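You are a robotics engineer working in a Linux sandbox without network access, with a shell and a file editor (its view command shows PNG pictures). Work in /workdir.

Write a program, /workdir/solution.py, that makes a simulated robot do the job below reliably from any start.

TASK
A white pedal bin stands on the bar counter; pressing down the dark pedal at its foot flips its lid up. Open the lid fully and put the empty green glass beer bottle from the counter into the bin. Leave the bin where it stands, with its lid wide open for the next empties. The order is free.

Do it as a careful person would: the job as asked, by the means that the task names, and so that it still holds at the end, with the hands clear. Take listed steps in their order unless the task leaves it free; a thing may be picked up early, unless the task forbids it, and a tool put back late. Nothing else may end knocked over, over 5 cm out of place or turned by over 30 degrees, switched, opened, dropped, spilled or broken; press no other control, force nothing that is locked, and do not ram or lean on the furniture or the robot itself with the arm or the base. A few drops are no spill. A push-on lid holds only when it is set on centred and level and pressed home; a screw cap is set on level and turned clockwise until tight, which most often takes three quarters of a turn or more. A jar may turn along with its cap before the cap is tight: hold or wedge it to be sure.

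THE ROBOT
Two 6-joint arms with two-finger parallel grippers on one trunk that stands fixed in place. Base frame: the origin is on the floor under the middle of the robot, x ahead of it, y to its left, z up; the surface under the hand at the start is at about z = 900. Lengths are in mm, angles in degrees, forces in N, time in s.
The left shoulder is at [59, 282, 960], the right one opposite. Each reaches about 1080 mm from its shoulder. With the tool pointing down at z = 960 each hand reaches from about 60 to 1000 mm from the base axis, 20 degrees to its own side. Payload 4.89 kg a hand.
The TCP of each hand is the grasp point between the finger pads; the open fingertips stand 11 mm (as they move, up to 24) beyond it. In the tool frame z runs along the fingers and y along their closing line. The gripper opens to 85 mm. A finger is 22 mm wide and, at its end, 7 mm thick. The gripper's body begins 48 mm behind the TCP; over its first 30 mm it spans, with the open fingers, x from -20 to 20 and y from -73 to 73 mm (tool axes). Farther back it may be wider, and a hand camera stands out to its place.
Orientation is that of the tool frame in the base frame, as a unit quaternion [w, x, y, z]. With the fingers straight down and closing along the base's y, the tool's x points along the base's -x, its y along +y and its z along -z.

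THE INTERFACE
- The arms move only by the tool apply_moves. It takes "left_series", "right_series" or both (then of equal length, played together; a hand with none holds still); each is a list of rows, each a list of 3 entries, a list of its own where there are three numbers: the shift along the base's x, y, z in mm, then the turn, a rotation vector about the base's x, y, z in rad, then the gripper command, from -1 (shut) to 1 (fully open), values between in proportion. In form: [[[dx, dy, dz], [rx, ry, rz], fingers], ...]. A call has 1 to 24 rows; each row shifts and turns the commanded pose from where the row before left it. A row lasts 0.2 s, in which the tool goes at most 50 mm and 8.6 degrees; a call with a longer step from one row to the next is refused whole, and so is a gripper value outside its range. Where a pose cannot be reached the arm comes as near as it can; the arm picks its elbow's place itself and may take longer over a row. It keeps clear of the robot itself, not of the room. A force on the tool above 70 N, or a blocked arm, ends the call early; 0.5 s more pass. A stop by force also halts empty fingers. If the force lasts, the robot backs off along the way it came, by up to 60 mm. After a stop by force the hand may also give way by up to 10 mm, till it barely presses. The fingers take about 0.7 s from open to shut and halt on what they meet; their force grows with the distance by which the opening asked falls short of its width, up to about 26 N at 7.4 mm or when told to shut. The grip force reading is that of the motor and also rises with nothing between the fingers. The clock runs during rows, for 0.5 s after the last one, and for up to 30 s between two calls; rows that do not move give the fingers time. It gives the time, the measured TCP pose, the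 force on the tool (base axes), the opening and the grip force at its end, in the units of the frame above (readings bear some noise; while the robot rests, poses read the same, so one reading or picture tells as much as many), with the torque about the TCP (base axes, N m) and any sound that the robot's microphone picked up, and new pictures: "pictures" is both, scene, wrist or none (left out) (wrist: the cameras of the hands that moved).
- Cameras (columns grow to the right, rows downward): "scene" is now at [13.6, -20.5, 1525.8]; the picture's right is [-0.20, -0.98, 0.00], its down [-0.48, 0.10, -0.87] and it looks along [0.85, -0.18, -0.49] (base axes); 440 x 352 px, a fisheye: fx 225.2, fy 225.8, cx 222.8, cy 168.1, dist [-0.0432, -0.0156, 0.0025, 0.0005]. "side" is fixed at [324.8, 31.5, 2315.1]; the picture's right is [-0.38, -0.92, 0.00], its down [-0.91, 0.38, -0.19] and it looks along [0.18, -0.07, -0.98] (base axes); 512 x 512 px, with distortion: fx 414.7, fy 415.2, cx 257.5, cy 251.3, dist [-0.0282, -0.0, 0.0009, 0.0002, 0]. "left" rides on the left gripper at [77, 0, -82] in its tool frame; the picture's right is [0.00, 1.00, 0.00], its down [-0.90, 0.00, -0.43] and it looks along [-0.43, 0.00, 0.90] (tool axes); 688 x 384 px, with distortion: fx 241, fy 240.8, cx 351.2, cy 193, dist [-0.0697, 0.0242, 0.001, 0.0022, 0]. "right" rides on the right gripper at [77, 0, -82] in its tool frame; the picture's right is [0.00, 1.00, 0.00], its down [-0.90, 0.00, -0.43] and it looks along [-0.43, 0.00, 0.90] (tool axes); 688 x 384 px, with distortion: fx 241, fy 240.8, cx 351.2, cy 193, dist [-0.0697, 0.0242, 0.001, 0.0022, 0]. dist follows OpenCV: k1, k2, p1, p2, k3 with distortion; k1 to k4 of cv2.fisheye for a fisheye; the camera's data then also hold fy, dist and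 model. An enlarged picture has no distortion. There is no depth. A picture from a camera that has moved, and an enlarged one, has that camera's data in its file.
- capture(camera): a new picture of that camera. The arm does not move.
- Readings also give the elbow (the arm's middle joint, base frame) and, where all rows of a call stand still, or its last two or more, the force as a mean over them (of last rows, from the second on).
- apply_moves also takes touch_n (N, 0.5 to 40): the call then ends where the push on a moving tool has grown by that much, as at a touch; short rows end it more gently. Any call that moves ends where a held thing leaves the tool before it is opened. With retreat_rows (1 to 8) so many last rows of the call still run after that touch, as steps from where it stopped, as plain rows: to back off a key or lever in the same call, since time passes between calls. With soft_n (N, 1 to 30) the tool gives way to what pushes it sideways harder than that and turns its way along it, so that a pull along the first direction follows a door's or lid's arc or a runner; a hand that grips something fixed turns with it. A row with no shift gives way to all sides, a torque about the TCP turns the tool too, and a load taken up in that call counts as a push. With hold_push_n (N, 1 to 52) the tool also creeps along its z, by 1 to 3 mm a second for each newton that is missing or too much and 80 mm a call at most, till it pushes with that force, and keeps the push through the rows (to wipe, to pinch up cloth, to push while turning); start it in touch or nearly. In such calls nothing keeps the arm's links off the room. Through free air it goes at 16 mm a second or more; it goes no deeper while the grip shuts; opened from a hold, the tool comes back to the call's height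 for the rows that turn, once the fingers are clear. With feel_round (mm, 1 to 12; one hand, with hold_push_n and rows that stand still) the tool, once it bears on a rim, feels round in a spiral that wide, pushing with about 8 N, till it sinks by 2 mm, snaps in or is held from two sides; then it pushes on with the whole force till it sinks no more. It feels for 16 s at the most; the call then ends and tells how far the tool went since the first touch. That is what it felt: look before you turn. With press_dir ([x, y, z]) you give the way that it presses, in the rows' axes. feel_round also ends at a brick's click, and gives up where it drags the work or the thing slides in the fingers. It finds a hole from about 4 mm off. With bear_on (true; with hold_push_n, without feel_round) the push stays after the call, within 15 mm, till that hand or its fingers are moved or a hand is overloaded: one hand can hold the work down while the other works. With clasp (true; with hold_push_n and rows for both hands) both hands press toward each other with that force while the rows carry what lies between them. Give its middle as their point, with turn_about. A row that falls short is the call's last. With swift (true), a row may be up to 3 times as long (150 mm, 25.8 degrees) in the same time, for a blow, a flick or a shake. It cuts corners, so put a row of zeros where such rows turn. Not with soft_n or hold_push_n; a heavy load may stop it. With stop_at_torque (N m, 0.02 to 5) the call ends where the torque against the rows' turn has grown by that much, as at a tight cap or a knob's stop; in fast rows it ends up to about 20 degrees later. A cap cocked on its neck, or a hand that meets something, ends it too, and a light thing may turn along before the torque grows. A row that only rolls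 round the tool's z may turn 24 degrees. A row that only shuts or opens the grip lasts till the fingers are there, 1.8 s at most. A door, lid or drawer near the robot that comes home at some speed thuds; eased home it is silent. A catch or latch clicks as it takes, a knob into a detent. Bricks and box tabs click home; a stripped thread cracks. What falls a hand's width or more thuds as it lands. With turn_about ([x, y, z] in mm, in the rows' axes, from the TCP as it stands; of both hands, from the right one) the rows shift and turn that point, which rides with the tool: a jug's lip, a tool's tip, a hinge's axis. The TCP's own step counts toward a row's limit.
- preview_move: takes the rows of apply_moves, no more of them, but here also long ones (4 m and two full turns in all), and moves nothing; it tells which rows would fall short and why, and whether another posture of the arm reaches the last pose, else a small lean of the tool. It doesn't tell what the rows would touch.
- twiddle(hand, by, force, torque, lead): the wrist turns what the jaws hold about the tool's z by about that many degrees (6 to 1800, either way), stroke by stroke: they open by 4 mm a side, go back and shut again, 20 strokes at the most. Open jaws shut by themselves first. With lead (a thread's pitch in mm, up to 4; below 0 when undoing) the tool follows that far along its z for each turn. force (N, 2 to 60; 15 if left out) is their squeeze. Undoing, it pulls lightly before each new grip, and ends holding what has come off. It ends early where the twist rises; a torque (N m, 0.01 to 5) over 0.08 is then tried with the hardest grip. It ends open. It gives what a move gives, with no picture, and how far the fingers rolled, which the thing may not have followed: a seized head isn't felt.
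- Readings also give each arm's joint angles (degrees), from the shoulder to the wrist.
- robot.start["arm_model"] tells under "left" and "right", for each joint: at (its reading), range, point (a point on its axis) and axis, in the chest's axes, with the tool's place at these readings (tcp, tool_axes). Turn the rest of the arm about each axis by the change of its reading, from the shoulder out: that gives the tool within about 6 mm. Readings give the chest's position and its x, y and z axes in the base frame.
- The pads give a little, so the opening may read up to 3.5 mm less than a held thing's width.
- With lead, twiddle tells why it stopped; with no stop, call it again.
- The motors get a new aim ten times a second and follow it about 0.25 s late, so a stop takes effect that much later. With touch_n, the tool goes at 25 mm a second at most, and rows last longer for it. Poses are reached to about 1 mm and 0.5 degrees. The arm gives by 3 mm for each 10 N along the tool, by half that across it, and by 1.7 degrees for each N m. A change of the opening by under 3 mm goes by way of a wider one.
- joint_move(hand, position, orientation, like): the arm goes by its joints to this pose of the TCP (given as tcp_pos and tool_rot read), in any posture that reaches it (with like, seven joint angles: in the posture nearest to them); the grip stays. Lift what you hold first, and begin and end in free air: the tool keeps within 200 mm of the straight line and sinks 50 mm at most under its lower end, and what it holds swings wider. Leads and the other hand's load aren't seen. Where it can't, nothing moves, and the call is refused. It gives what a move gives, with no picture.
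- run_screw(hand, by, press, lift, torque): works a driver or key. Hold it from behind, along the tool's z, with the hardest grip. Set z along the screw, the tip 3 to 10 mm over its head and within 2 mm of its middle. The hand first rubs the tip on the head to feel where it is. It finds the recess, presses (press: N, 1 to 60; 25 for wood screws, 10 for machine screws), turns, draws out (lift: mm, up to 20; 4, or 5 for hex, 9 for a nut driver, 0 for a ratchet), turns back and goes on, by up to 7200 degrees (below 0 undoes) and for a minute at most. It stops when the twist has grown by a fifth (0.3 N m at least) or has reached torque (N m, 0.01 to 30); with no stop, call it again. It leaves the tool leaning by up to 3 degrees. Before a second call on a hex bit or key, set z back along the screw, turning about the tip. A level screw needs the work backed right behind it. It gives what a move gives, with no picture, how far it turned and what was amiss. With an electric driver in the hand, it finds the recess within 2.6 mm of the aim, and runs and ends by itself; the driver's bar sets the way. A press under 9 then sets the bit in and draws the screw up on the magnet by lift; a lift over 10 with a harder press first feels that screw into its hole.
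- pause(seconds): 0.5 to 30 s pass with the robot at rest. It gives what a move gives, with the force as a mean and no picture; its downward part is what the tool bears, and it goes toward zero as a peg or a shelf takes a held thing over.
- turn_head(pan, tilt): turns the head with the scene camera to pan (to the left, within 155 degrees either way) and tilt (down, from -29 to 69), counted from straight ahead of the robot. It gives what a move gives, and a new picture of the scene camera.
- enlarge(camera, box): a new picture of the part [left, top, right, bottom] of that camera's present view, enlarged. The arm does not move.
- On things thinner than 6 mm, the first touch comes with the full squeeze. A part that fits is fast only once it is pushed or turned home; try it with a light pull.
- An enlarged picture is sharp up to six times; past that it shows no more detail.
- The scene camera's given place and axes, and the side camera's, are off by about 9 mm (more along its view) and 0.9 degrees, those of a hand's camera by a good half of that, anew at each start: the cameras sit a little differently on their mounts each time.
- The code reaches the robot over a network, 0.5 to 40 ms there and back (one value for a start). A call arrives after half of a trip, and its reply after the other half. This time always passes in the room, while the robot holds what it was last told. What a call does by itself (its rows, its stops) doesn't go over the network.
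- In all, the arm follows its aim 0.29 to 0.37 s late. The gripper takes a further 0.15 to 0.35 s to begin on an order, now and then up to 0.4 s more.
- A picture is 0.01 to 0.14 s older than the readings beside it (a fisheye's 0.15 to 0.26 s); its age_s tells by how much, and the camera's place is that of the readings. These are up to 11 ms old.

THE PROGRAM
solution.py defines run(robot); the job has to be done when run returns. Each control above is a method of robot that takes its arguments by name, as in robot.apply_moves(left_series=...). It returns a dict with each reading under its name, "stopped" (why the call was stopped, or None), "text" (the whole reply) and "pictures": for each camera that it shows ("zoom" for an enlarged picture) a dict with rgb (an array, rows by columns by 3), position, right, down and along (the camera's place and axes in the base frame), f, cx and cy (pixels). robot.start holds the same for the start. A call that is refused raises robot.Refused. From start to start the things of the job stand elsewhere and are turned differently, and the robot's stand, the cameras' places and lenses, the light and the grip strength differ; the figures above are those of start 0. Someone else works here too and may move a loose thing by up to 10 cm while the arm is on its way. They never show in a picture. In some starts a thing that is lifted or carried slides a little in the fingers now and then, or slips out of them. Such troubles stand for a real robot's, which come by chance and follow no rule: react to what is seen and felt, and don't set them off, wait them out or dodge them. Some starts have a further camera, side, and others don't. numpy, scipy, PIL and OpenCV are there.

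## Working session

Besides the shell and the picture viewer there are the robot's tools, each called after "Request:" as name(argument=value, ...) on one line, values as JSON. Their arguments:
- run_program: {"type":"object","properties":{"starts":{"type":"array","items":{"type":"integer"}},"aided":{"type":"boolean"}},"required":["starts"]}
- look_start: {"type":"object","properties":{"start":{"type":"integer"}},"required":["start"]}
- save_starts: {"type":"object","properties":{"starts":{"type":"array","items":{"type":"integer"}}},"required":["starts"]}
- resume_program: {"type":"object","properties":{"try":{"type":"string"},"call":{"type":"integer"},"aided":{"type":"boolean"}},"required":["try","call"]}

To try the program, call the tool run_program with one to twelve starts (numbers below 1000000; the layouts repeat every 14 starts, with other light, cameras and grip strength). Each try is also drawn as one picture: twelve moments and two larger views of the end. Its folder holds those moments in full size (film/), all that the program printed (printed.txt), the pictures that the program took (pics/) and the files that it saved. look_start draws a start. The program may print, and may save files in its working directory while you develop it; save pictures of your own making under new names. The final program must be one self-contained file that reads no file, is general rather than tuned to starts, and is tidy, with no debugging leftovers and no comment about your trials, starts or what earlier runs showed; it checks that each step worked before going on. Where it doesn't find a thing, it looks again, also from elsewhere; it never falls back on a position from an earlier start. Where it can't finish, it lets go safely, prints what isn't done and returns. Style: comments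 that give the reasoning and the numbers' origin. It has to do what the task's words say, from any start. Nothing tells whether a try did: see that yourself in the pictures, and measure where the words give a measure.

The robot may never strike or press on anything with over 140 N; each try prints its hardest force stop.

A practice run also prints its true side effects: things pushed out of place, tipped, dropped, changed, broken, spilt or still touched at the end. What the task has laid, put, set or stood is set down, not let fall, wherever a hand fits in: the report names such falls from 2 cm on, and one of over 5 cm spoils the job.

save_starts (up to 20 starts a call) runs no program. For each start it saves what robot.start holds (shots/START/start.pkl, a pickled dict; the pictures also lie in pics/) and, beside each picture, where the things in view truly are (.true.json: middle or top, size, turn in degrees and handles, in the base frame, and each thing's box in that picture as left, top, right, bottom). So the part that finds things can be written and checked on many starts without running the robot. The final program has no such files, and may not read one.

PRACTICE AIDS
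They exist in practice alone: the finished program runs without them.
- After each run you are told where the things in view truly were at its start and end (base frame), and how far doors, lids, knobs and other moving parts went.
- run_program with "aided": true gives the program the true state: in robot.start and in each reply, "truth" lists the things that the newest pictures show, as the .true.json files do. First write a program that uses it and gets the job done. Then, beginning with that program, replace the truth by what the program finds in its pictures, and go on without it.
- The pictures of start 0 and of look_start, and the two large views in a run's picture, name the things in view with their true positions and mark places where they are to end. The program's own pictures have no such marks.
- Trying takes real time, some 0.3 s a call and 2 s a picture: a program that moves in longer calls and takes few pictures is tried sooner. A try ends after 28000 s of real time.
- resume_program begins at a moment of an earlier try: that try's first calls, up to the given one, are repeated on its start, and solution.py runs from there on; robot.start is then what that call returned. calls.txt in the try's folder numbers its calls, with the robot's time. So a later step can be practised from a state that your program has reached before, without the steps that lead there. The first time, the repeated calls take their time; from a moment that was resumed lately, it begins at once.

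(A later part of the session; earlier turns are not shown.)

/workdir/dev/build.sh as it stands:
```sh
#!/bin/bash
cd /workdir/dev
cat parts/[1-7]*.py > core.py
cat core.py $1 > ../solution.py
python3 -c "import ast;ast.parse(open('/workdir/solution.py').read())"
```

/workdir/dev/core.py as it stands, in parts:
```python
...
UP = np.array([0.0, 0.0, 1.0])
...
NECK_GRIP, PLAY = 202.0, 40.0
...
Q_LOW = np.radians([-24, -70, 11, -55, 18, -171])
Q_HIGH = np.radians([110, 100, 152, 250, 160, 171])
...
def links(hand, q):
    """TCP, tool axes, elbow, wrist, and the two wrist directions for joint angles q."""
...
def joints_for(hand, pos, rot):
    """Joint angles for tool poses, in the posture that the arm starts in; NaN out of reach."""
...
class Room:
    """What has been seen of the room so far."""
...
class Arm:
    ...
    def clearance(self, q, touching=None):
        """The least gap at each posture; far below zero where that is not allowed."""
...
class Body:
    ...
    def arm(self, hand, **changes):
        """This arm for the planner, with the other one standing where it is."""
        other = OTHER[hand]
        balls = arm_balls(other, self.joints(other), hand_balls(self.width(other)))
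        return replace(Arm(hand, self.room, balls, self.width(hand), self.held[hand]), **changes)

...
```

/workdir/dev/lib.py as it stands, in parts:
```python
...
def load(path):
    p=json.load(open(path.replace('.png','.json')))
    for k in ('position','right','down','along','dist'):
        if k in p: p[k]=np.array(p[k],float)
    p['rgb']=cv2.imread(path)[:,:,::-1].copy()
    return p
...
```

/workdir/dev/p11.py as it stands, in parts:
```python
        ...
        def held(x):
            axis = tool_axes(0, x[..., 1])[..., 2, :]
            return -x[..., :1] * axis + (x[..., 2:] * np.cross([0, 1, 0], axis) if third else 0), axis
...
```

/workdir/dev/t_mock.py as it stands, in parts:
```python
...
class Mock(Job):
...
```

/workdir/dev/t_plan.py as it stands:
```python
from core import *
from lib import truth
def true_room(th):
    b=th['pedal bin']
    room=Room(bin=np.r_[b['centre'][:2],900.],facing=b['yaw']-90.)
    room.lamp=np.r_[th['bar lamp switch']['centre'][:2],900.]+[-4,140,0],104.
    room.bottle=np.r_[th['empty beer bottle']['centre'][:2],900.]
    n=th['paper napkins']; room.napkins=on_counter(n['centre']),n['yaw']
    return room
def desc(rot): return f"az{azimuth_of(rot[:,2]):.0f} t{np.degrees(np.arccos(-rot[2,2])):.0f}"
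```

```bash
cd /workdir; head -40 runs/030_start43/printed.txt | cut -c1-260; grep -n -A14 "== take_bottle" runs/030_start43/finds.txt | head -60; ls runs/030_start43/film
```

```text
push_bin [16.  8.  0.] t 36.6
open_lid t 115.3
press_pedal left [813.  11. 971.] t 136.0
  heard click 145.5
  -> None 0.0 [  1.  -1. -31.]
ease_lid_over right t 188.9
push_bin [-4. 32.  0.] t 272.6
take_bottle left t 370.6
w27.2@1226   -> False 27.2 
stand_again left t 410.2
w27.2@1147 set_down left [ 304.  -31. 1101.] 85 t 414.3
w27.2@1147 w27.2@1118 w27.2@1102 w27.2@1102 w27.2@1102 w27.2@1102 take_bottle left t 434.2
  heard thud 446.0
w0.1@1222 Setback: the bottle has slipped out of the fingers.
recover t 446.0
look_at [ 564.  348. 1020.] [ 1. -1. -1.] 400 t 489.1
look_at [ 563.  348. 1020.] [ 1.  1. -1.] 400 t 506.8
look_at [ 320. -100. 1020.] [-1.  1. -1.] 400 t 517.7
look_at [ 550. -400. 1020.] [-1. -1. -1.] 400 t 529.8
look_at [ 400.  250. 1020.] [ 1. -1. -1.] 400 t 547.2
look_at [ 780. -330. 1020.] [ 1.  1. -1.] 400 t 571.1
look_at [ 814. -129. 1128.] [-0. -0. -1.] 280 t 586.1
Setback: the bottle is not in sight.
recover t 603.4
look_at [ 563.  347. 1020.] [ 1. -1. -1.] 400 t 638.6
look_at [ 563.  347. 1020.] [ 1.  1. -1.] 400 t 655.7
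look_at [ 320. -100. 1020.] [-1.  1. -1.] 400 t 664.9
look_at [ 550. -400. 1020.] [-1. -1. -1.] 400 t 677.3
look_at [ 400.  250. 1020.] [ 1. -1. -1.] 400 t 692.0
look_at [ 780. -330. 1020.] [ 1.  1. -1.] 400 t 715.2
look_at [ 813. -129. 1128.] [-0. -0. -1.] 280 t 728.8
Setback: the bottle is not in sight.
recover t 756.0
look_at [ 156. -441. 1020.] [ 1. -1. -1.] 400 t 789.5
look_at [ 621.  306. 1020.] [ 1.  1. -1.] 400 t 807.1
look_at [ 320. -100. 1020.] [-1.  1. -1.] 400 t 820.6
look_at [ 550. -400. 1020.] [-1. -1. -1.] 400 t 830.7
look_at [ 400.  250. 1020.] [ 1. -1. -1.] 400 t 844.6
look_at [ 780. -330. 1020.] [ 1.  1. -1.] 400 t 867.1
look_at [ 813. -129. 1128.] [-0. -0. -1.] 280 t 881.2
40:== take_bottle 370.6
41-find_bottle 1 [304.1 -30.6 900. ] 0.78
42-find_bottle 1 [306.3 -29.2 900. ] 0.49
43-== stand_again 410.2
44-== set_down 414.3
45:== take_bottle 434.2
46-find_bottle 1 [302.9 -36.9 899. ] 0.80
47-find_bottle 1 [303.1 -35.7 899. ] 0.46
48-== recover 446.0
49-== survey 453.8
50-find_bin 6 [ 813.7 -128.9  900. ] 0.81
51-find_facing 6 90.71079796523466 0.44
52-find_napkins 6 (array([677.3,  98.4, 900. ]), np.float64(-70.22459802569243)) 0.46
53-find_lid 6 93.73036699911653 0.57
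54-find_bottle 6 [563.6 347.6 900. ] 0.20
55-== look_at 489.1
56-find_bottle 7 [563.5 347.5 900. ] 0.17
57-== look_at 506.8
58-find_bottle 8 [560.  345.8 900. ] 0.13
59-== look_at 517.7
00_0s.png
01_53s.png
02_89s.png
03_147s.png
04_210s.png
05_323s.png
06_530s.png
07_742s.png
08_978s.png
09_1144s.png
10_1343s.png
11_1491s.png
```

View /workdir/runs/030_start43/film.png

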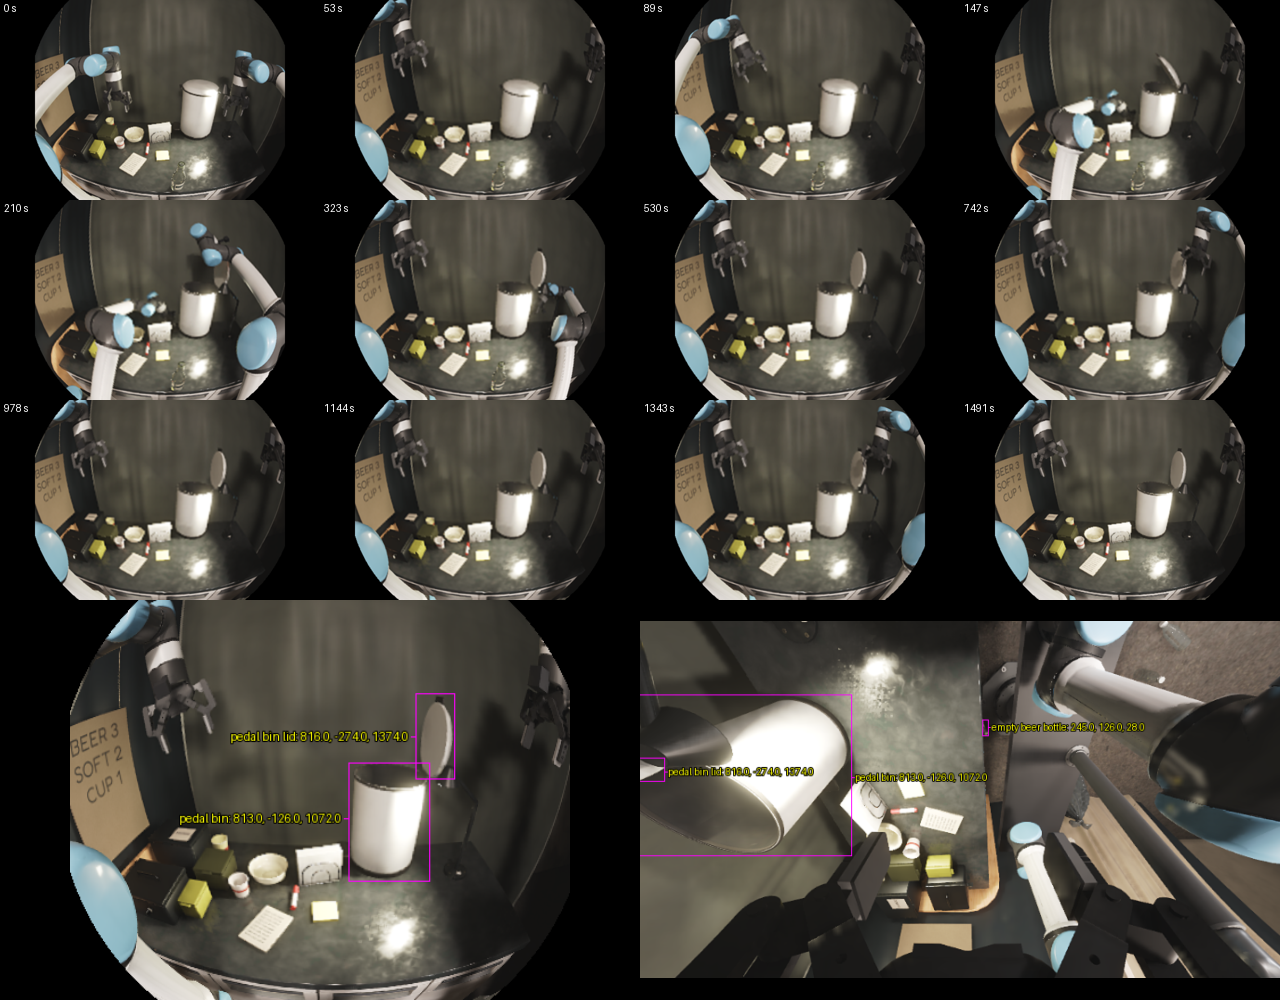

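```bash
cd /workdir; grep -n " 4[34][0-9]\.[0-9] s" runs/030_start43/calls.txt; cd dev; cat > exp9.py <<'EOF'

def run(robot):
    s = robot.start
    print(s['text'][:1500])
    for k in range(8):
        r = robot.capture(camera='scene' if k else 'left')
        print(r.get('time_s'), [(t['centre'], {a: b for a, b in t.items() if a not in ('name', 'centre', 'box', 'size')}) for t in r.get('truth', []) if 'bottle' in t['name']])
        if k: robot.pause(seconds=0.5)
EOF
./build.sh exp9.py
```

```text
141:141 434.2 s apply_moves
142:142 434.2 s capture
143:143 438.7 s apply_moves
144:144 438.7 s capture
145:145 441.7 s apply_moves
146:146 446.0 s apply_moves
147:147 447.5 s apply_moves
```

Request:
resume_program(try="030_start43", call=146, aided=true)

```text
start 43: the program ran to its end; ended at 453 s after 15 calls; force stops 0; side effects: none; picture: runs/031_start43/film.png
truly, at the start (base frame, mm): pedal bin lid middle [802.0, -163.0, 1263.0], turned to -0.0 degrees (shut 0.0, open 94.0); empty beer bottle middle [305.0, -31.0, 1014.0], turned -60.0 degrees; pedal bin middle [802.0, -164.0, 1072.0], turned -178.0 degrees; paper cup middle [560.0, 352.0, 933.0], turned -90.0 degrees; olive money case lid middle [616.0, 471.0, 979.0], turned to -0.0 degrees (shut 0.0, open 95.0); yellow token tin lid middle [455.0, 479.0, 969.0], turned to -0.0 degrees (shut 0.0, open 95.0); cream bowl middle [657.0, 276.0, 928.0], turned -90.0 degrees; order pad middle [430.0, 227.0, 904.0], turned -110.0 degrees; marker pen middle [567.0, 166.0, 909.0], turned 5.0 degrees; paper napkins middle [676.0, 100.0, 966.0], turned -70.0 degrees; yellow token tin middle [456.0, 479.0, 930.0], turned -86.0 degrees; olive money case middle [617.0, 471.0, 935.0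], turned -86.0 degrees; bar lamp switch middle [690.0, -421.0, 919.0], turned to 10.0 degrees (shut -10.0, open 10.0); sticky notes middle [522.0, 64.0, 905.0], turned -80.0 degrees; napkin holder middle [676.0, 100.0, 947.0], turned -70.0 degrees; cash box lid middle [421.0, 637.0, 1005.0], turned to -0.0 degrees (shut 0.0, open 100.0)
truly, at the end (base frame, mm): pedal bin lid middle [816.0, -274.0, 1374.0], turned to 94.0 degrees (shut 0.0, open 94.0); empty beer bottle middle [240.0, 123.0, 29.0], turned -150.0 degrees; pedal bin middle [813.0, -126.0, 1072.0], turned -179.0 degrees; sticky notes middle [522.0, 64.0, 905.0], turned -80.0 degrees; order pad middle [430.0, 227.0, 904.0], turned -110.0 degrees
truly, parts that move: pedal bin lid turns from 0 (shut) to 94 (open) degrees: -0 at the start, -0 to 94 on the way, 94 at the end; olive money case lid turns from 0 (shut) to 95 (open) degrees: -0 at the start, -0 to -0 on the way, -0 at the end; yellow token tin lid turns from 0 (shut) to 95 (open) degrees: -0 at the start, -0 to -0 on the way, -0 at the end; bar lamp switch turns from -10 (shut) to 10 (open) degrees: 10 at the start, 10 to 10 on the way, 10 at the end; cash box lid turns from 0 (shut) to 100 (open) degrees: -0 at the start, -0 to -0 on the way, -0 at the end; pedal turns from 0 (shut) to 6 (open) degrees: -0 at the start, -0 to 6.5 on the way, -0 at the end
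time_s: 446.0
left_tcp_pos: [302.3, -36.2, 1222.3]
left_tool_rot: [-0.294, 0.196, 0.934, 0.061]
left_force: [0.7, 0.3, 0.0]
left_ft_torque: [0.03, 0.03, 0.0]
left_grip_width: 0.0
left_finger_force: 23.5
left_joint angles: [41.9, 22.3, 0.0, 49.5, 38.2, 79.6, 15.1]
left_elbow: [173.4, 306.8, 1352.1]
right_tcp_pos: [325.2, -295.8, 1479.6]
right_tool_rot: [0.08, -0.698, 0.707, 0.078]
right_force: [-0.3, -0.9, 0.3]
right_ft_torque: [0.04, 0.02, 0.06]
right_grip_width: 85.0
right_finger_force: 0.2
right_joint angles: [-14.3, -7.7, 0.0, 37.7, 26.9, 77.5, -104.0]
right_elbow: [4.8, -396.5, 1382.4]
left joints allow a turn about the tool's z of: [190.0, -160.0]
chest position: [-0.0, -0.2, 959.9]
chest axes: [[1.0, 0.0, 0.0], [0.0, 1.0, 0.0], [0.0, 0.0, 1.0]]
head pan, tilt: [6.4, 23.7]
heard: thud
stopped in row 18 (left hand): the held thing left the tool; the commanded pose is now the measured one
None [([214.0, 93.0, 92.0], {'yaw': 151.0, 'tilt': 74, 'foot_top_z': [26.0, 157.0]})]
None [([223.0, 91.0, 90.0], {'yaw': 160.0, 'tilt': 69, 'foot_top_z': [14.0, 167.0]})]
None [([240.0, 123.0, 29.0], {'yaw': -150.0, 'tilt': 90, 'foot_top_z': [-12.0, 71.0]})]
None [([240.0, 123.0, 29.0], {'yaw': -150.0, 'tilt': 90, 'foot_top_z': [-12.0, 71.0]})]
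None [([240.0, 123.0, 29.0], {'yaw': -150.0, 'tilt': 90, 'foot_top_z': [-12.0, 71.0]})]
None [([240.0, 123.0, 29.0], {'yaw': -150.0, 'tilt': 90, 'foot_top_z': [-12.0, 71.0]})]
None [([240.0, 123.0, 29.0], {'yaw': -150.0, 'tilt': 90, 'foot_top_z': [-12.0, 71.0]})]
None [([240.0, 123.0, 29.0], {'yaw': -150.0, 'tilt': 90, 'foot_top_z': [-12.0, 71.0]})]
```

```bash
cd /workdir/dev; cat > exp9.py <<'EOF'

def run(robot):
    s = robot.start
    print(s['left_grip_width'], s['left_finger_force'], s['left_force'], s['left_ft_torque'])
    for k in range(9):
        r = robot.apply_moves(left_series=[[[0, 0, 8], [0, 0, 0], -1]] * 2, pictures='wrist')
        print(r['time_s'], r['left_tcp_pos'][2], r['left_grip_width'], r['left_finger_force'], r['left_force'], r['stopped'], [(t['centre'], t.get('tilt')) for t in r.get('truth', []) if 'bottle' in t['name']])
EOF
./build.sh exp9.py
```

```text
(no output)
```

Request:
resume_program(try="030_start43", call=145, aided=true)

```text
start 43: the program ran to its end; ended at 452 s after 9 calls; force stops 0; side effects: none; picture: runs/032_start43/film.png
truly, at the start (base frame, mm): pedal bin lid middle [802.0, -163.0, 1263.0], turned to -0.0 degrees (shut 0.0, open 94.0); empty beer bottle middle [305.0, -31.0, 1014.0], turned -60.0 degrees; pedal bin middle [802.0, -164.0, 1072.0], turned -178.0 degrees; paper cup middle [560.0, 352.0, 933.0], turned -90.0 degrees; olive money case lid middle [616.0, 471.0, 979.0], turned to -0.0 degrees (shut 0.0, open 95.0); yellow token tin lid middle [455.0, 479.0, 969.0], turned to -0.0 degrees (shut 0.0, open 95.0); cream bowl middle [657.0, 276.0, 928.0], turned -90.0 degrees; order pad middle [430.0, 227.0, 904.0], turned -110.0 degrees; marker pen middle [567.0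, 166.0, 909.0], turned 5.0 degrees; paper napkins middle [676.0, 100.0, 966.0], turned -70.0 degrees; yellow token tin middle [456.0, 479.0, 930.0], turned -86.0 degrees; olive money case middle [617.0, 471.0, 935.0], turned -86.0 degrees; bar lamp switch middle [690.0, -421.0, 919.0], turned to 10.0 degrees (shut -10.0, open 10.0); sticky notes middle [522.0, 64.0, 905.0], turned -80.0 degrees; napkin holder middle [676.0, 100.0, 947.0], turned -70.0 degrees; cash box lid middle [421.0, 637.0, 1005.0], turned to -0.0 degrees (shut 0.0, open 100.0)
truly, at the end (base frame, mm): pedal bin lid middle [816.0, -274.0, 1374.0], turned to 94.0 degrees (shut 0.0, open 94.0); empty beer bottle middle [298.0, -38.0, 1014.0], turned -50.0 degrees; pedal bin middle [813.0, -126.0, 1072.0], turned -179.0 degrees; sticky notes middle [522.0, 64.0, 905.0], turned -80.0 degrees; order pad middle [430.0, 227.0, 904.0], turned -110.0 degrees
truly, parts that move: pedal bin lid turns from 0 (shut) to 94 (open) degrees: -0 at the start, -0 to 94 on the way, 94 at the end; olive money case lid turns from 0 (shut) to 95 (open) degrees: -0 at the start, -0 to -0 on the way, -0 at the end; yellow token tin lid turns from 0 (shut) to 95 (open) degrees: -0 at the start, -0 to -0 on the way, -0 at the end; bar lamp switch turns from -10 (shut) to 10 (open) degrees: 10 at the start, 10 to 10 on the way, 10 at the end; cash box lid turns from 0 (shut) to 100 (open) degrees: -0 at the start, -0 to -0 on the way, -0 at the end; pedal turns from 0 (shut) to 6 (open) degrees: -0 at the start, -0 to 6.5 on the way, -0 at the end
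27.2 28.6 [0.8, 0.2, 0.4] [0.03, -0.02, -0.02]
442.8 1116.5 27.2 28.8 [0.0, -0.5, -2.0] None [([304.0, -39.0, 1030.0], 1)]
443.9 1132.5 27.2 28.6 [-0.1, -0.2, -1.8] None [([303.0, -39.0, 1046.0], 0)]
445.0 1148.3 27.2 28.6 [-0.2, 0.6, -2.2] None [([303.0, -39.0, 1062.0], 1)]
446.2 1164.6 27.2 28.8 [0.7, 0.0, -1.3] None [([304.0, -38.0, 1078.0], 1)]
447.3 1180.7 27.2 29.1 [-0.2, -0.7, -2.1] None [([303.0, -38.0, 1094.0], 1)]
448.4 1197.1 2.5 1.5 [-0.1, 1.1, 0.4] None [([284.0, -53.0, 1017.0], 10)]
449.3 1200.1 0.1 22.7 [-0.1, 0.2, -0.9] stopped in row 2 (left hand): the held thing left the tool; the commanded pose is now the measured one [([295.0, -41.0, 1015.0], 2)]
450.4 1215.1 0.1 24.0 [-0.8, 0.1, -0.5] None [([298.0, -38.0, 1014.0], 0)]
451.5 1231.5 0.1 23.2 [-0.1, 0.2, 0.5] None [([298.0, -38.0, 1014.0], 0)]
```

```bash
cd /workdir/dev; cat > b9.py <<'EOF'
from t_mock import *
import pickle
log=pickle.load(open('/workdir/runs/030_start30/log.pkl','rb'))
e=[e for e in log if e['why'].startswith('confirm') and e['hand']=='left'][-1]
room=Room(**e['room']); room.bottle=None; tcp,rot=e['pose']; j=Mock(room)
print(tcp,desc(rot))
for h in (0,100,120,125,127):
    print(h,np.degrees(joints_for('left',tcp+h*UP,rot)))
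j.held['left']=(-NECK_GRIP*rot[2],rot[2])
for q3 in (11,8,4):
    q=joints_for('left',tcp+118*UP,rot); d=np.radians(q3)-q[2]; q=q+d*np.array([0,-.48,1,.52,0,0]); c=np.clip(q,Q_LOW,Q_HIGH)
    print(q3,links('left',q)[0],links('left',c)[0],j.arm('left').clearance(c[None]))
EOF
python3 b9.py
```

```text
[ 433. -417. 1102.] az-96 t35
0 [ 51.  46.  44. 116.  66. 141.]
100 [ 51.  50.  22.  98.  66. 141.]
120 [ 51.  53.  13.  92.  66. 141.]
125 [ 51.  55.   9.  90.  66. 141.]
127 [ 51.  55.   7.  89.  66. 141.]
11 [ 434. -419. 1222.] [ 434. -419. 1222.] [-5.]
8 [ 435. -420. 1222.] [ 435. -420. 1194.] [-32.]
4 [ 436. -421. 1223.] [ 436. -421. 1158.] [-67.]
```

```bash
cd /workdir; ls; ls dev dev/parts; wc -l dev/parts/*; cat dev/build.sh; cat dev/dbg.py
```

```text
dev
pics
runs
shots
solution.py
start0
dev:
aid.py
aidbase.py
b1.py
b2.py
b3.py
b4.py
b5.py
b6.py
b7.py
b8.py
b9.py
build.sh
core.py
data.pkl
dbg.py
exp1.py
exp2.py
exp3.py
exp4.py
exp5.py
exp6.py
exp7.py
exp8.py
exp9.py
g1.py
g2.py
g3.py
g4.py
geo1.py
job0.py
jobbase.py
lib.py
m.png
mkdata.py
o1.txt
o2.txt
p1.py
p10.py
p11.py
p12.py
p13.py
p14.py
p2.py
p3.py
p4.py
p5.py
p6.py
p7.py
p8.py
p9.py
parts
parts_aided_backup
parts_v1
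pd.py
pl.py
scene_a.png
scene_b.png
side.png
summ.py
t_look.py
t_look2.py
t_mock.py
t_pl.py
t_plan.py
t_plan2.py
t_push.py
v.py
v2.py

dev/parts:
10_const.py
20_arm.py
30_room.py
40_plan.py
50_view.py
55_find.py
60_body.py
65_eyes.py
70_job.py
   91 dev/parts/10_const.py
   85 dev/parts/20_arm.py
  148 dev/parts/30_room.py
  280 dev/parts/40_plan.py
  141 dev/parts/50_view.py
  157 dev/parts/55_find.py
  126 dev/parts/60_body.py
  138 dev/parts/65_eyes.py
  345 dev/parts/70_job.py
 1511 total
#!/bin/bash
cd /workdir/dev
cat parts/[1-7]*.py > core.py
cat core.py $1 > ../solution.py
python3 -c "import ast;ast.parse(open('/workdir/solution.py').read())"


# ---- development only: logs beside the real program (the truth is only printed, never used)
import sys, pickle, time
_Job, _run = Job, run
np.set_printoptions(suppress=True, precision=1)
def _logged(fn):
    def wrapped(*a, **k):
        r = fn(*a, **k)
        open('finds.txt', 'a').write(f'{fn.__name__} {len(a[0])} {r[0]} {r[1]:.2f}\n'); return r
    return wrapped
for _n in ('find_bin', 'find_lid', 'find_facing', 'find_lamp', 'find_napkins', 'find_bottle'):
    globals()[_n] = _logged(globals()[_n])
class Job(_Job):
    th = {}; log = []
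    def call(self, control, **args):
        reply = super().call(control, **args)
        self.th.update({t['name']: t for t in reply.get('truth', [])})
        if reply.get('heard'): print('  heard', reply['heard'], self.now['time_s'])
        for x in reply:
            if 'leant' in x: print('  LEANT', x, self.now['time_s'])
        for h in HANDS:
            if self.held[h] is not None and control != 'capture': print(f"w{self.width(h)}@{self.pose(h)[0][2]:.0f}", end=' ')
        return reply
    def view(self, hand):
        v = super().view(hand)
        self.log.append(dict(hand=hand, t=self.now['time_s'], pose=self.pose(hand), width=self.width(hand), truth=dict(self.th), held=self.held[hand], mount=self.mount[hand], room=replace(self.room), why=sys._getframe(1).f_code.co_name + '/' + sys._getframe(2).f_code.co_name))
        pickle.dump([dict(e, room=vars(e['room'])) for e in self.log], open('log.pkl', 'wb'))
        return v
def _step(name):
    fn = getattr(_Job, name)
    def wrapped(self, *a, **k):
        if name != 'survey': print(name, *[np.round(x) if isinstance(x, np.ndarray) and x.ndim == 1 else x for x in a if not (isinstance(x, np.ndarray) and x.ndim > 1)], 't', self.now['time_s'])
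        open('finds.txt', 'a').write(f'== {name} {self.now["time_s"]}\n')
        r = fn(self, *a, **k)
        if name in ('press_pedal', 'take_bottle'): print('  ->', r, self.width(a[0]), (self.pose(a[0])[0] - a[1]).round() if name == 'press_pedal' else '')
        return r
    setattr(Job, name, wrapped)
for _n in ('survey', 'push_bin', 'open_lid', 'press_pedal', 'ease_lid_over', 'take_bottle', 'set_down', 'stand_again', 'recover', 'look_at', 'carry_in'): _step(_n)
def run(robot):
    _run(robot); print('cpu', round(time.process_time()))
```

```bash
cd /workdir/dev/parts; cat 10_const* 20_arm* 30_room*
```

```text
"""Open the pedal bin fully and stand the empty bottle in it.

The hands' cameras find the bin, its pedal and lid, the bottle and their tall neighbours by fitting each
thing's outline to the edges in several pictures. Every way is planned around these, and every contact is
felt for. After each step the robot looks again and takes the next step from what it sees.
Lengths are in mm, angles in degrees (joint angles in radians) and forces in N, in the base frame.
"""
from dataclasses import dataclass, replace

import cv2
import numpy as np
from scipy.optimize import minimize
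from scipy.spatial.transform import Rotation, Slerp

UP = np.array([0.0, 0.0, 1.0])
HANDS = ('left', 'right')
OTHER = {'left': 'right', 'right': 'left'}

# From the robot's description: the counter's height, how far shut fingertips stand beyond the TCP, and
# the hand camera's place and axes (rows: right, down, along) in the tool frame.
COUNTER, FINGERTIP = 900.0, 24.0
CAMERA_AT = np.array([77.0, 0.0, -81.3])
CAMERA_AXES = np.array([[0, 1, 0], [-0.903, 0, -0.43], [-0.43, 0, 0.903]])

# The things' own sizes, as measured on them; where they stand is always taken from pictures.
BIN_R, BIN_TOP, BIN_FLOOR = 125.0, 1245.0, 924.0
HINGE_Z, LID_R = 1249.0, 128.0
LID_RINGS = np.array([(0, 126), (12, 124), (22, 106)], float)   # height over the underside, radius
LID_BY_PEDAL, LID_OPEN = 68.0, 94.0                             # with the pedal down, and on its stop
SWING, ANY_LID = np.linspace(0, LID_OPEN, 32), (0, 35, LID_BY_PEDAL, LID_OPEN)
PEDAL_AT, PEDAL_TOP, PEDAL_TRAVEL = 151.0, 944.0, 30.0          # its middle from the bin's axis
LAMP_REACH, LAMP_BEND, LAMP_HEAD = 144.0, 297.0, 412.0          # pole to shade; heights of the arm's ends
SHADE = ((372.0, 39.5), (423.0, 15.0))                          # height and radius, below and above
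CLUTTER = 72.0                                                  # the height of cups, bowls and tins

# The bottle is 228 high. Gripped at 202, the pads cover the straight top of its neck, and the hand
# need only dip into the bin. It can slide by about 40 before it leaves the pads.
NECK_GRIP, PLAY = 202.0, 40.0
SLANTS = (-35, -25, -12, 0, 15, 30)                             # of the tool against the bottle

# Where a planned way ends and the straight approach begins: over the pedal, off the lid, off the bin's
# wall, off the neck, over the bottle's place (above the clutter) and over the bin's floor (beyond PLAY).
HOVER, LID_OFF, PUSH_OFF, STAND_OFF, LIFT, SET_DOWN = 55.0, 45.0, 35.0, 85.0, 125.0, 46.0
MOST_SHIFT = 43.0                                               # of the bin: within the 5 cm of its place
RELEASE = 48.0                                                  # opening that frees the neck by 10 a side


class Stuck(Exception):
    """A step could not be done, or did not have its effect."""


def unit(v):
    return v / np.maximum(np.linalg.norm(v, axis=-1, keepdims=True), 1e-9)


def dot(a, b):
    return (a * b).sum(-1)


def heading(degrees):
    """The level unit vector(s) at this azimuth."""
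    a = np.radians(degrees)
    return np.stack([np.cos(a), np.sin(a), 0 * a], -1)


def azimuth_of(v):
    return np.degrees(np.arctan2(v[..., 1], v[..., 0]))


def on_counter(x):
    """Points of the counter's top, from rows that begin with their x and y."""
    return np.asarray(x, float)[..., :2] @ np.eye(2, 3) + COUNTER * UP


def grid(*axes):
    """All combinations of the given values, as flat arrays."""
    return [a.ravel() for a in np.meshgrid(*axes, indexing='ij')]


def tool_axes(azimuth, tilt, roll=0.0):
    """Axes (as columns) of a tool tilted from straight down toward an azimuth.

    At roll 0 the fingers close level and the camera is on the underside."""
    azimuth, tilt, roll = np.broadcast_arrays(azimuth, tilt, roll)
    level, tilt, roll = heading(azimuth), np.radians(tilt)[..., None], np.radians(roll)[..., None]
    z = np.sin(tilt) * level - np.cos(tilt) * UP
    x = -np.cos(tilt) * level - np.sin(tilt) * UP
    x = np.cos(roll) * x + np.sin(roll) * np.cross(z, x)
    return np.stack([x, np.cross(z, x), z], -1)


# ---------------------------------------------------------------- the arms

# Link lengths as in robot.start["arm_model"], whose third joint is a blank and
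# is left out here. The right arm is the mirror image of the left one.
BASE = np.array([60.0, 420.0, 960.0])
UPPER, FORE, SIDE, WRIST, TOOL = 425.0, 392.0, 138.0, 100.0, 242.0
MIRROR = {'left': np.array([1.0, 1.0, 1.0]), 'right': np.array([1.0, -1.0, 1.0])}
# Inside the joints' ranges, and away from the stretched elbow and the straight
# wrist, where the arm could not follow rows of tool poses. Swung outward by 30
# degrees, the shoulder's housing would reach the edge of the counter.
Q_LOW = np.radians([-24, -70, 11, -55, 18, -171])
Q_HIGH = np.radians([110, 100, 152, 250, 160, 171])
# Roughly how many mm the hand moves per radian of each joint: the planner's metric.
LEVER = np.array([700.0, 700.0, 500.0, 350.0, 300.0, 110.0])


def links(hand, q):
    """TCP, tool axes, elbow, wrist, and the two wrist directions for joint angles q."""
    q1, q2, q3, q4, q5, q6 = np.moveaxis(np.asarray(q, float), -1, 0)[..., None]
    out = heading(-np.degrees(q1[..., 0]))
    inward = np.cross(out, UP)
    elbow = BASE + UPPER * (np.sin(q2) * out + np.cos(q2) * UP)
    wrist = elbow + FORE * (np.sin(q2 + q3) * out + np.cos(q2 + q3) * UP)
    pitch = q2 + q3 - q4
    link = np.cos(pitch) * out - np.sin(pitch) * UP
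    z = np.cos(q5) * inward - np.sin(q5) * (np.sin(pitch) * out + np.cos(pitch) * UP)
    x = np.sin(q6) * np.cross(z, link) - np.cos(q6) * link
    tcp = wrist + SIDE * inward + WRIST * link + TOOL * z
    tcp, x, z, elbow, wrist, inward, link = (v * MIRROR[hand] for v in (tcp, x, z, elbow, wrist, inward, link))
    return tcp, np.stack([x, np.cross(z, x), z], -1), elbow, wrist, inward, link


def joints_for(hand, pos, rot):
    """Joint angles for tool poses, in the posture that the arm starts in; NaN out of reach."""
    x, z = rot[..., 0] * MIRROR[hand], rot[..., 2] * MIRROR[hand]
    w = pos * MIRROR[hand] - TOOL * z - BASE
    with np.errstate(invalid='ignore', divide='ignore'):
        q1 = np.arctan2(-w[..., 1], w[..., 0]) - np.arcsin(SIDE / np.hypot(w[..., 0], w[..., 1]))
        out = heading(-np.degrees(q1))
        q5 = np.arccos(np.clip(dot(z, np.cross(out, UP)), -1, 1))
        pitch = np.arctan2(-dot(z, out), -z[..., 2])
        link = np.cos(pitch)[..., None] * out - np.sin(pitch)[..., None] * UP
        r, h = dot(w - WRIST * link, out), (w - WRIST * link)[..., 2]
        q3 = np.arccos((r * r + h * h - UPPER ** 2 - FORE ** 2) / (2 * UPPER * FORE))
        q2 = np.arctan2(r, h) - np.arctan2(FORE * np.sin(q3), UPPER + FORE * np.cos(q3))
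        q4 = (q2 + q3 - pitch + np.pi / 2) % (2 * np.pi) - np.pi / 2
        q6 = np.arctan2(dot(x, np.cross(z, link)), -dot(x, link))
    return np.stack([q1, q2, q3, q4, q5, q6], -1)


def in_range(q):
    return ((q >= Q_LOW) & (q <= Q_HIGH)).all(-1)


# For clearance an arm is a string of balls: first those of its links, then the hand's (fingers foremost),
# then those of a held bottle. The sizes are measured; the forearm takes up more room than its bare tube.
LINK_RADII = [56] * 2 + [64] * 3 + [61] * 7 + [43] * 5
TUBES = [0, 1, 6, 7, 8, 9, 10]
FINGERS, HELD = slice(17, 21), slice(35, None)
# Height and radius along the bottle; the first ball allows for its sliding down in the fingers.
BOTTLE_BALLS = np.array([(20 - PLAY, 33), (14, 33), (48, 32), (82, 32), (116, 32), (150, 24), (183, 17), (214, 17)])


def hand_balls(opening):
    """Rows of x, y, z and radius in the tool frame."""
    half = opening / 2
    fingers = [(half + 2, 10, 12), (half + 5, -10, 13), (half + 14, -32, 16), (33 + half / 2, -58, 20)]
    camera_and_box = [(80, 0, -102, 25), (55, 0, -114, 18), (-45, 0, -102, 27)]
    body = [(0, 0, -70, 26)] + [(0, 0, z, 42) for z in range(-110, -261, -30)]
    return np.array([(0, s * y, z, r) for y, z, r in fingers for s in (-1, 1)] + camera_and_box + body, float)


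def arm_balls(hand, q, tool):
    """Centres and radii of the arm's balls, with those of `tool` riding on its end."""
    tcp, rot, elbow, wrist, inward, link = links(hand, q)
    shoulder = BASE * MIRROR[hand]
    centres = [shoulder + t * (elbow - shoulder) + SIDE * inward for t in (0.4, 0.7)]
    centres += [elbow + s * inward for s in (20, 85, 150)]
    centres += [elbow + t * (wrist - elbow) + (10 - 25 * t) * inward for t in (0.2, 0.36, 0.5, 0.64, 0.77, 0.89, 1)]
    centres += [wrist + s * inward for s in (40, 85)]
    centres += [wrist + SIDE * inward + s * link for s in (-18, 20, 60)]
    riding = tcp[..., None, :] + tool[:, :3] @ np.swapaxes(rot, -1, -2)
    return np.concatenate([np.stack(centres, -2), riding], -2), np.r_[LINK_RADII, tool[:, 3]]


# ---------------------------------------------------------------- the room

def to_rod(p, a, b):
    """Distance of points from the segment a-b."""
    p, d = p - a, np.subtract(b, a, dtype=float)
    p = p - np.clip(p @ d / max(d @ d, 1e-9), 0, 1)[..., None] * d
    return np.sqrt(np.einsum('...i,...i', p, p))


def to_block(*excess):
    """Signed distance from a block, given how far points stand out along each of its axes."""
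    return np.sqrt(sum(np.maximum(e, 0) ** 2 for e in excess)) + np.minimum(np.maximum.reduce(excess), 0)


def to_balls(p, centres, radii):
    squared = dot(p, p)[..., None] - 2 * p @ centres.T + dot(centres, centres)
    return (np.sqrt(np.maximum(squared, 0)) - radii).min(-1)


@dataclass
class Room:
    """What has been seen of the room so far."""
    bin: np.ndarray = None       # foot of the bin's axis
    shifted: tuple = (0, 0, 0)   # how far the robot's own pushes have moved it
    facing: float = 0.0          # azimuth of the pedal
    lid: tuple = (0.0,)          # the lid's angle, or several that it may have
    pedal_top: float = PEDAL_TOP
    lamp: tuple = None           # the place on the counter under its shade, and the azimuth from its pole to there
    napkins: tuple = None        # their place on the counter and their azimuth
    bottle: np.ndarray = None    # middle of its base

    def on_bin(self, ahead, aside, z):
        """Points given along the pedal's direction, to its left and by their height."""
        parts = zip((ahead, aside, z - COUNTER), (heading(self.facing), heading(self.facing + 90), UP))
        return self.bin + sum(np.multiply.outer(amount, axis) for amount, axis in parts)

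    def on_lid(self, angle, along, aside, above):
        """Points of the lid at an angle: from its hinge, sideways, and above its underside."""
        c, s = np.cos(np.radians(angle)), np.sin(np.radians(angle))
        return self.on_bin(along * c - above * s - BIN_R, aside, HINGE_Z + along * s + above * c)

    def lid_edge(self, *angles):
        """Points all round the lid's edge and on its dome, at each of these angles."""
        angle, around, ring = grid(angles, np.radians(np.arange(0, 360, 4)), np.arange(len(LID_RINGS)))
        above, radius = LID_RINGS[ring].T
        return self.on_lid(angle, BIN_R + radius * np.cos(around), radius * np.sin(around), above)

    def to_lamp(self, p):
        """Distance from the lamp: its foot, its pole, the arm that rises from that, and the conical shade."""
        if self.lamp is None:
            return np.full(p.shape[:-1], 999.0)
        shade, facing = self.lamp
        foot = shade - LAMP_REACH * heading(facing)
        bend, height = foot + LAMP_BEND * UP, p[..., 2] - COUNTER
        flare = (SHADE[0][1] - SHADE[1][1]) / (SHADE[1][0] - SHADE[0][0])
        radial = np.linalg.norm((p - shade)[..., :2], axis=-1) - SHADE[0][1] + flare * (height - SHADE[0][0])
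        cone = to_block(radial / np.hypot(1, flare), np.maximum(SHADE[0][0] - height, height - SHADE[1][0]))
        return np.minimum.reduce([to_rod(p, foot, bend) - 12, to_rod(p, bend, shade + LAMP_HEAD * UP) - 10,
                                  np.linalg.norm(p - foot + 40 * UP, axis=-1) - 75, cone])

    def distances(self, p):
        """Signed distances of points from each thing, by name."""
        x, y, z = np.moveaxis(p, -1, 0)
        # The booth, with room for the robot's stand to differ: the counter just before the robot's plate,
        # tent poles behind, a curtain on the left and a partition on the right.
        found = {'counter': to_block(z - COUNTER, 180 - x),
                 'booth': np.minimum.reduce([x + 160, 760 - y, to_block(x - 200, y + 610)]),
                 'head': np.minimum(to_rod(p, (-60, 0, 800), (-60, 0, 1500)) - 45,
                                    to_rod(p, (-40, 0, 1550), (-40, 0, 1550)) - 160)}
        if self.bin is None:
            # Before the first look, anything may stand on the counter, up to the height of the lamp.
            return dict(found, unseen=to_block(z - COUNTER - SHADE[1][0], 300 - x))
        u, v = (p - self.bin) @ heading(self.facing), (p - self.bin) @ heading(self.facing + 90)
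        # Behind the bin, only a hand's width more than its lid and pedal need is taken as free.
        found['wall'] = self.bin[0] + 270 - x
        found['bin'] = np.minimum(to_block(np.abs(np.hypot(u, v) - 121.5) - 4.5, z - BIN_TOP),
                                  to_block(np.abs(u + 113) - 24, np.abs(v) - 32, np.abs(z - 1234) - 20))
        found['pedal'] = to_block(np.abs(u - PEDAL_AT) - 25, np.abs(v) - 46, z - self.pedal_top)
        lid = []
        for angle in np.radians(self.lid):
            a = (u + BIN_R) * np.cos(angle) + (z - HINGE_Z) * np.sin(angle)
            b = (z - HINGE_Z) * np.cos(angle) - (u + BIN_R) * np.sin(angle)
            radial = np.hypot(a - BIN_R, v)
            lid += [to_block(radial - LID_R, np.abs(b - 6) - 8), to_block(radial - 75, np.abs(b - 16) - 3) - 14,
                    to_block(np.abs(a - 259) - 13, np.abs(v) - 40, np.abs(b - 2) - 5)]
        found['lid'] = np.minimum.reduce(lid)
        found['lamp'] = self.to_lamp(p)
        # Low things are not looked for: they may stand anywhere but close round the bin and its pedal.
        found['clutter'] = to_block(z - COUNTER - CLUTTER, 260 - x, 170 - np.hypot(u - u.clip(0, PEDAL_AT), v))
        if self.napkins is not None:
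            place, facing = self.napkins
            found['napkins'] = to_block(np.abs((p - place) @ heading(facing)) - 77,
                                        np.abs((p - place) @ heading(facing + 90)) - 28, z - COUNTER - 129)
        if self.bottle is not None:
            found['bottle'] = np.minimum(to_rod(p, self.bottle + 16 * UP, self.bottle + 125 * UP) - 32,
                                         to_rod(p, self.bottle + 125 * UP, self.bottle + 216 * UP) - 15)
        return found


@dataclass
class Arm:
    """One arm in the room, for planning: how far it keeps from everything."""
    hand: str
    room: Room
    other: tuple                 # the balls of the other arm
    opening: float
    held: tuple = None           # base and axis of the bottle, in the tool frame

    def gaps(self, q, touching=None):
        """Clearance of each ball; fingers and bottle are let near the things named in `touching`."""
        tool = hand_balls(self.opening)
        if self.held is not None:
            base, axis = self.held
            tool = np.vstack([tool, np.c_[base + BOTTLE_BALLS[:, :1] * axis, BOTTLE_BALLS[:, 1]]])
        p, radii = arm_balls(self.hand, q, tool)
        found = self.room.distances(p)
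        for name in set(touching or ()) & set(found):
            found[name][..., FINGERS] = found[name][..., HELD] = np.inf
        gaps = np.minimum(np.minimum.reduce(list(found.values())), to_balls(p, *self.other) - 15)
        own = np.linalg.norm(p[..., FINGERS.start:, None, :] - p[..., None, TUBES, :], axis=-1).min(-1) - 36
        gaps[..., FINGERS.start:] = np.minimum(gaps[..., FINGERS.start:], own)
        return gaps - radii

    def strain(self, q):
        """How far a held bottle hangs off the vertical; 1 is the most allowed.

        The pads hold it well against rocking between them, but it soon swivels about their closing line."""
        if self.held is None:
            return np.zeros(np.shape(q)[:-1])
        up, axis = links(self.hand, q)[1][..., 2, :], self.held[1]
        swivel = np.arctan2(up @ np.cross([0, 1, 0], axis), up @ axis)
        return np.hypot(np.degrees(swivel) / 22, np.degrees(np.arcsin(up[..., 1])) / 45)

    def clearance(self, q, touching=None):
        """The least gap at each posture; far below zero where that is not allowed."""
        allowed = in_range(q)
        allowed[allowed] = self.strain(q[allowed]) <= 1
        least = np.full(allowed.shape, -99.0)
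        if allowed.any():
            least[allowed] = self.gaps(q[allowed], touching).min(-1)
        # A joint near the end of its range leaves as little play as a thing close by.
        return np.fmin(least, 14 + 2 * np.degrees(np.minimum(q - Q_LOW, Q_HIGH - q).min(-1)).clip(0))

    def clearance_along(self, places, rot, touching=None):
        """The least gap of each candidate orientation over several TCP places."""
        return np.min([self.clearance(joints_for(self.hand, p + 0 * rot[..., 2], rot), touching) for p in places], 0)
```

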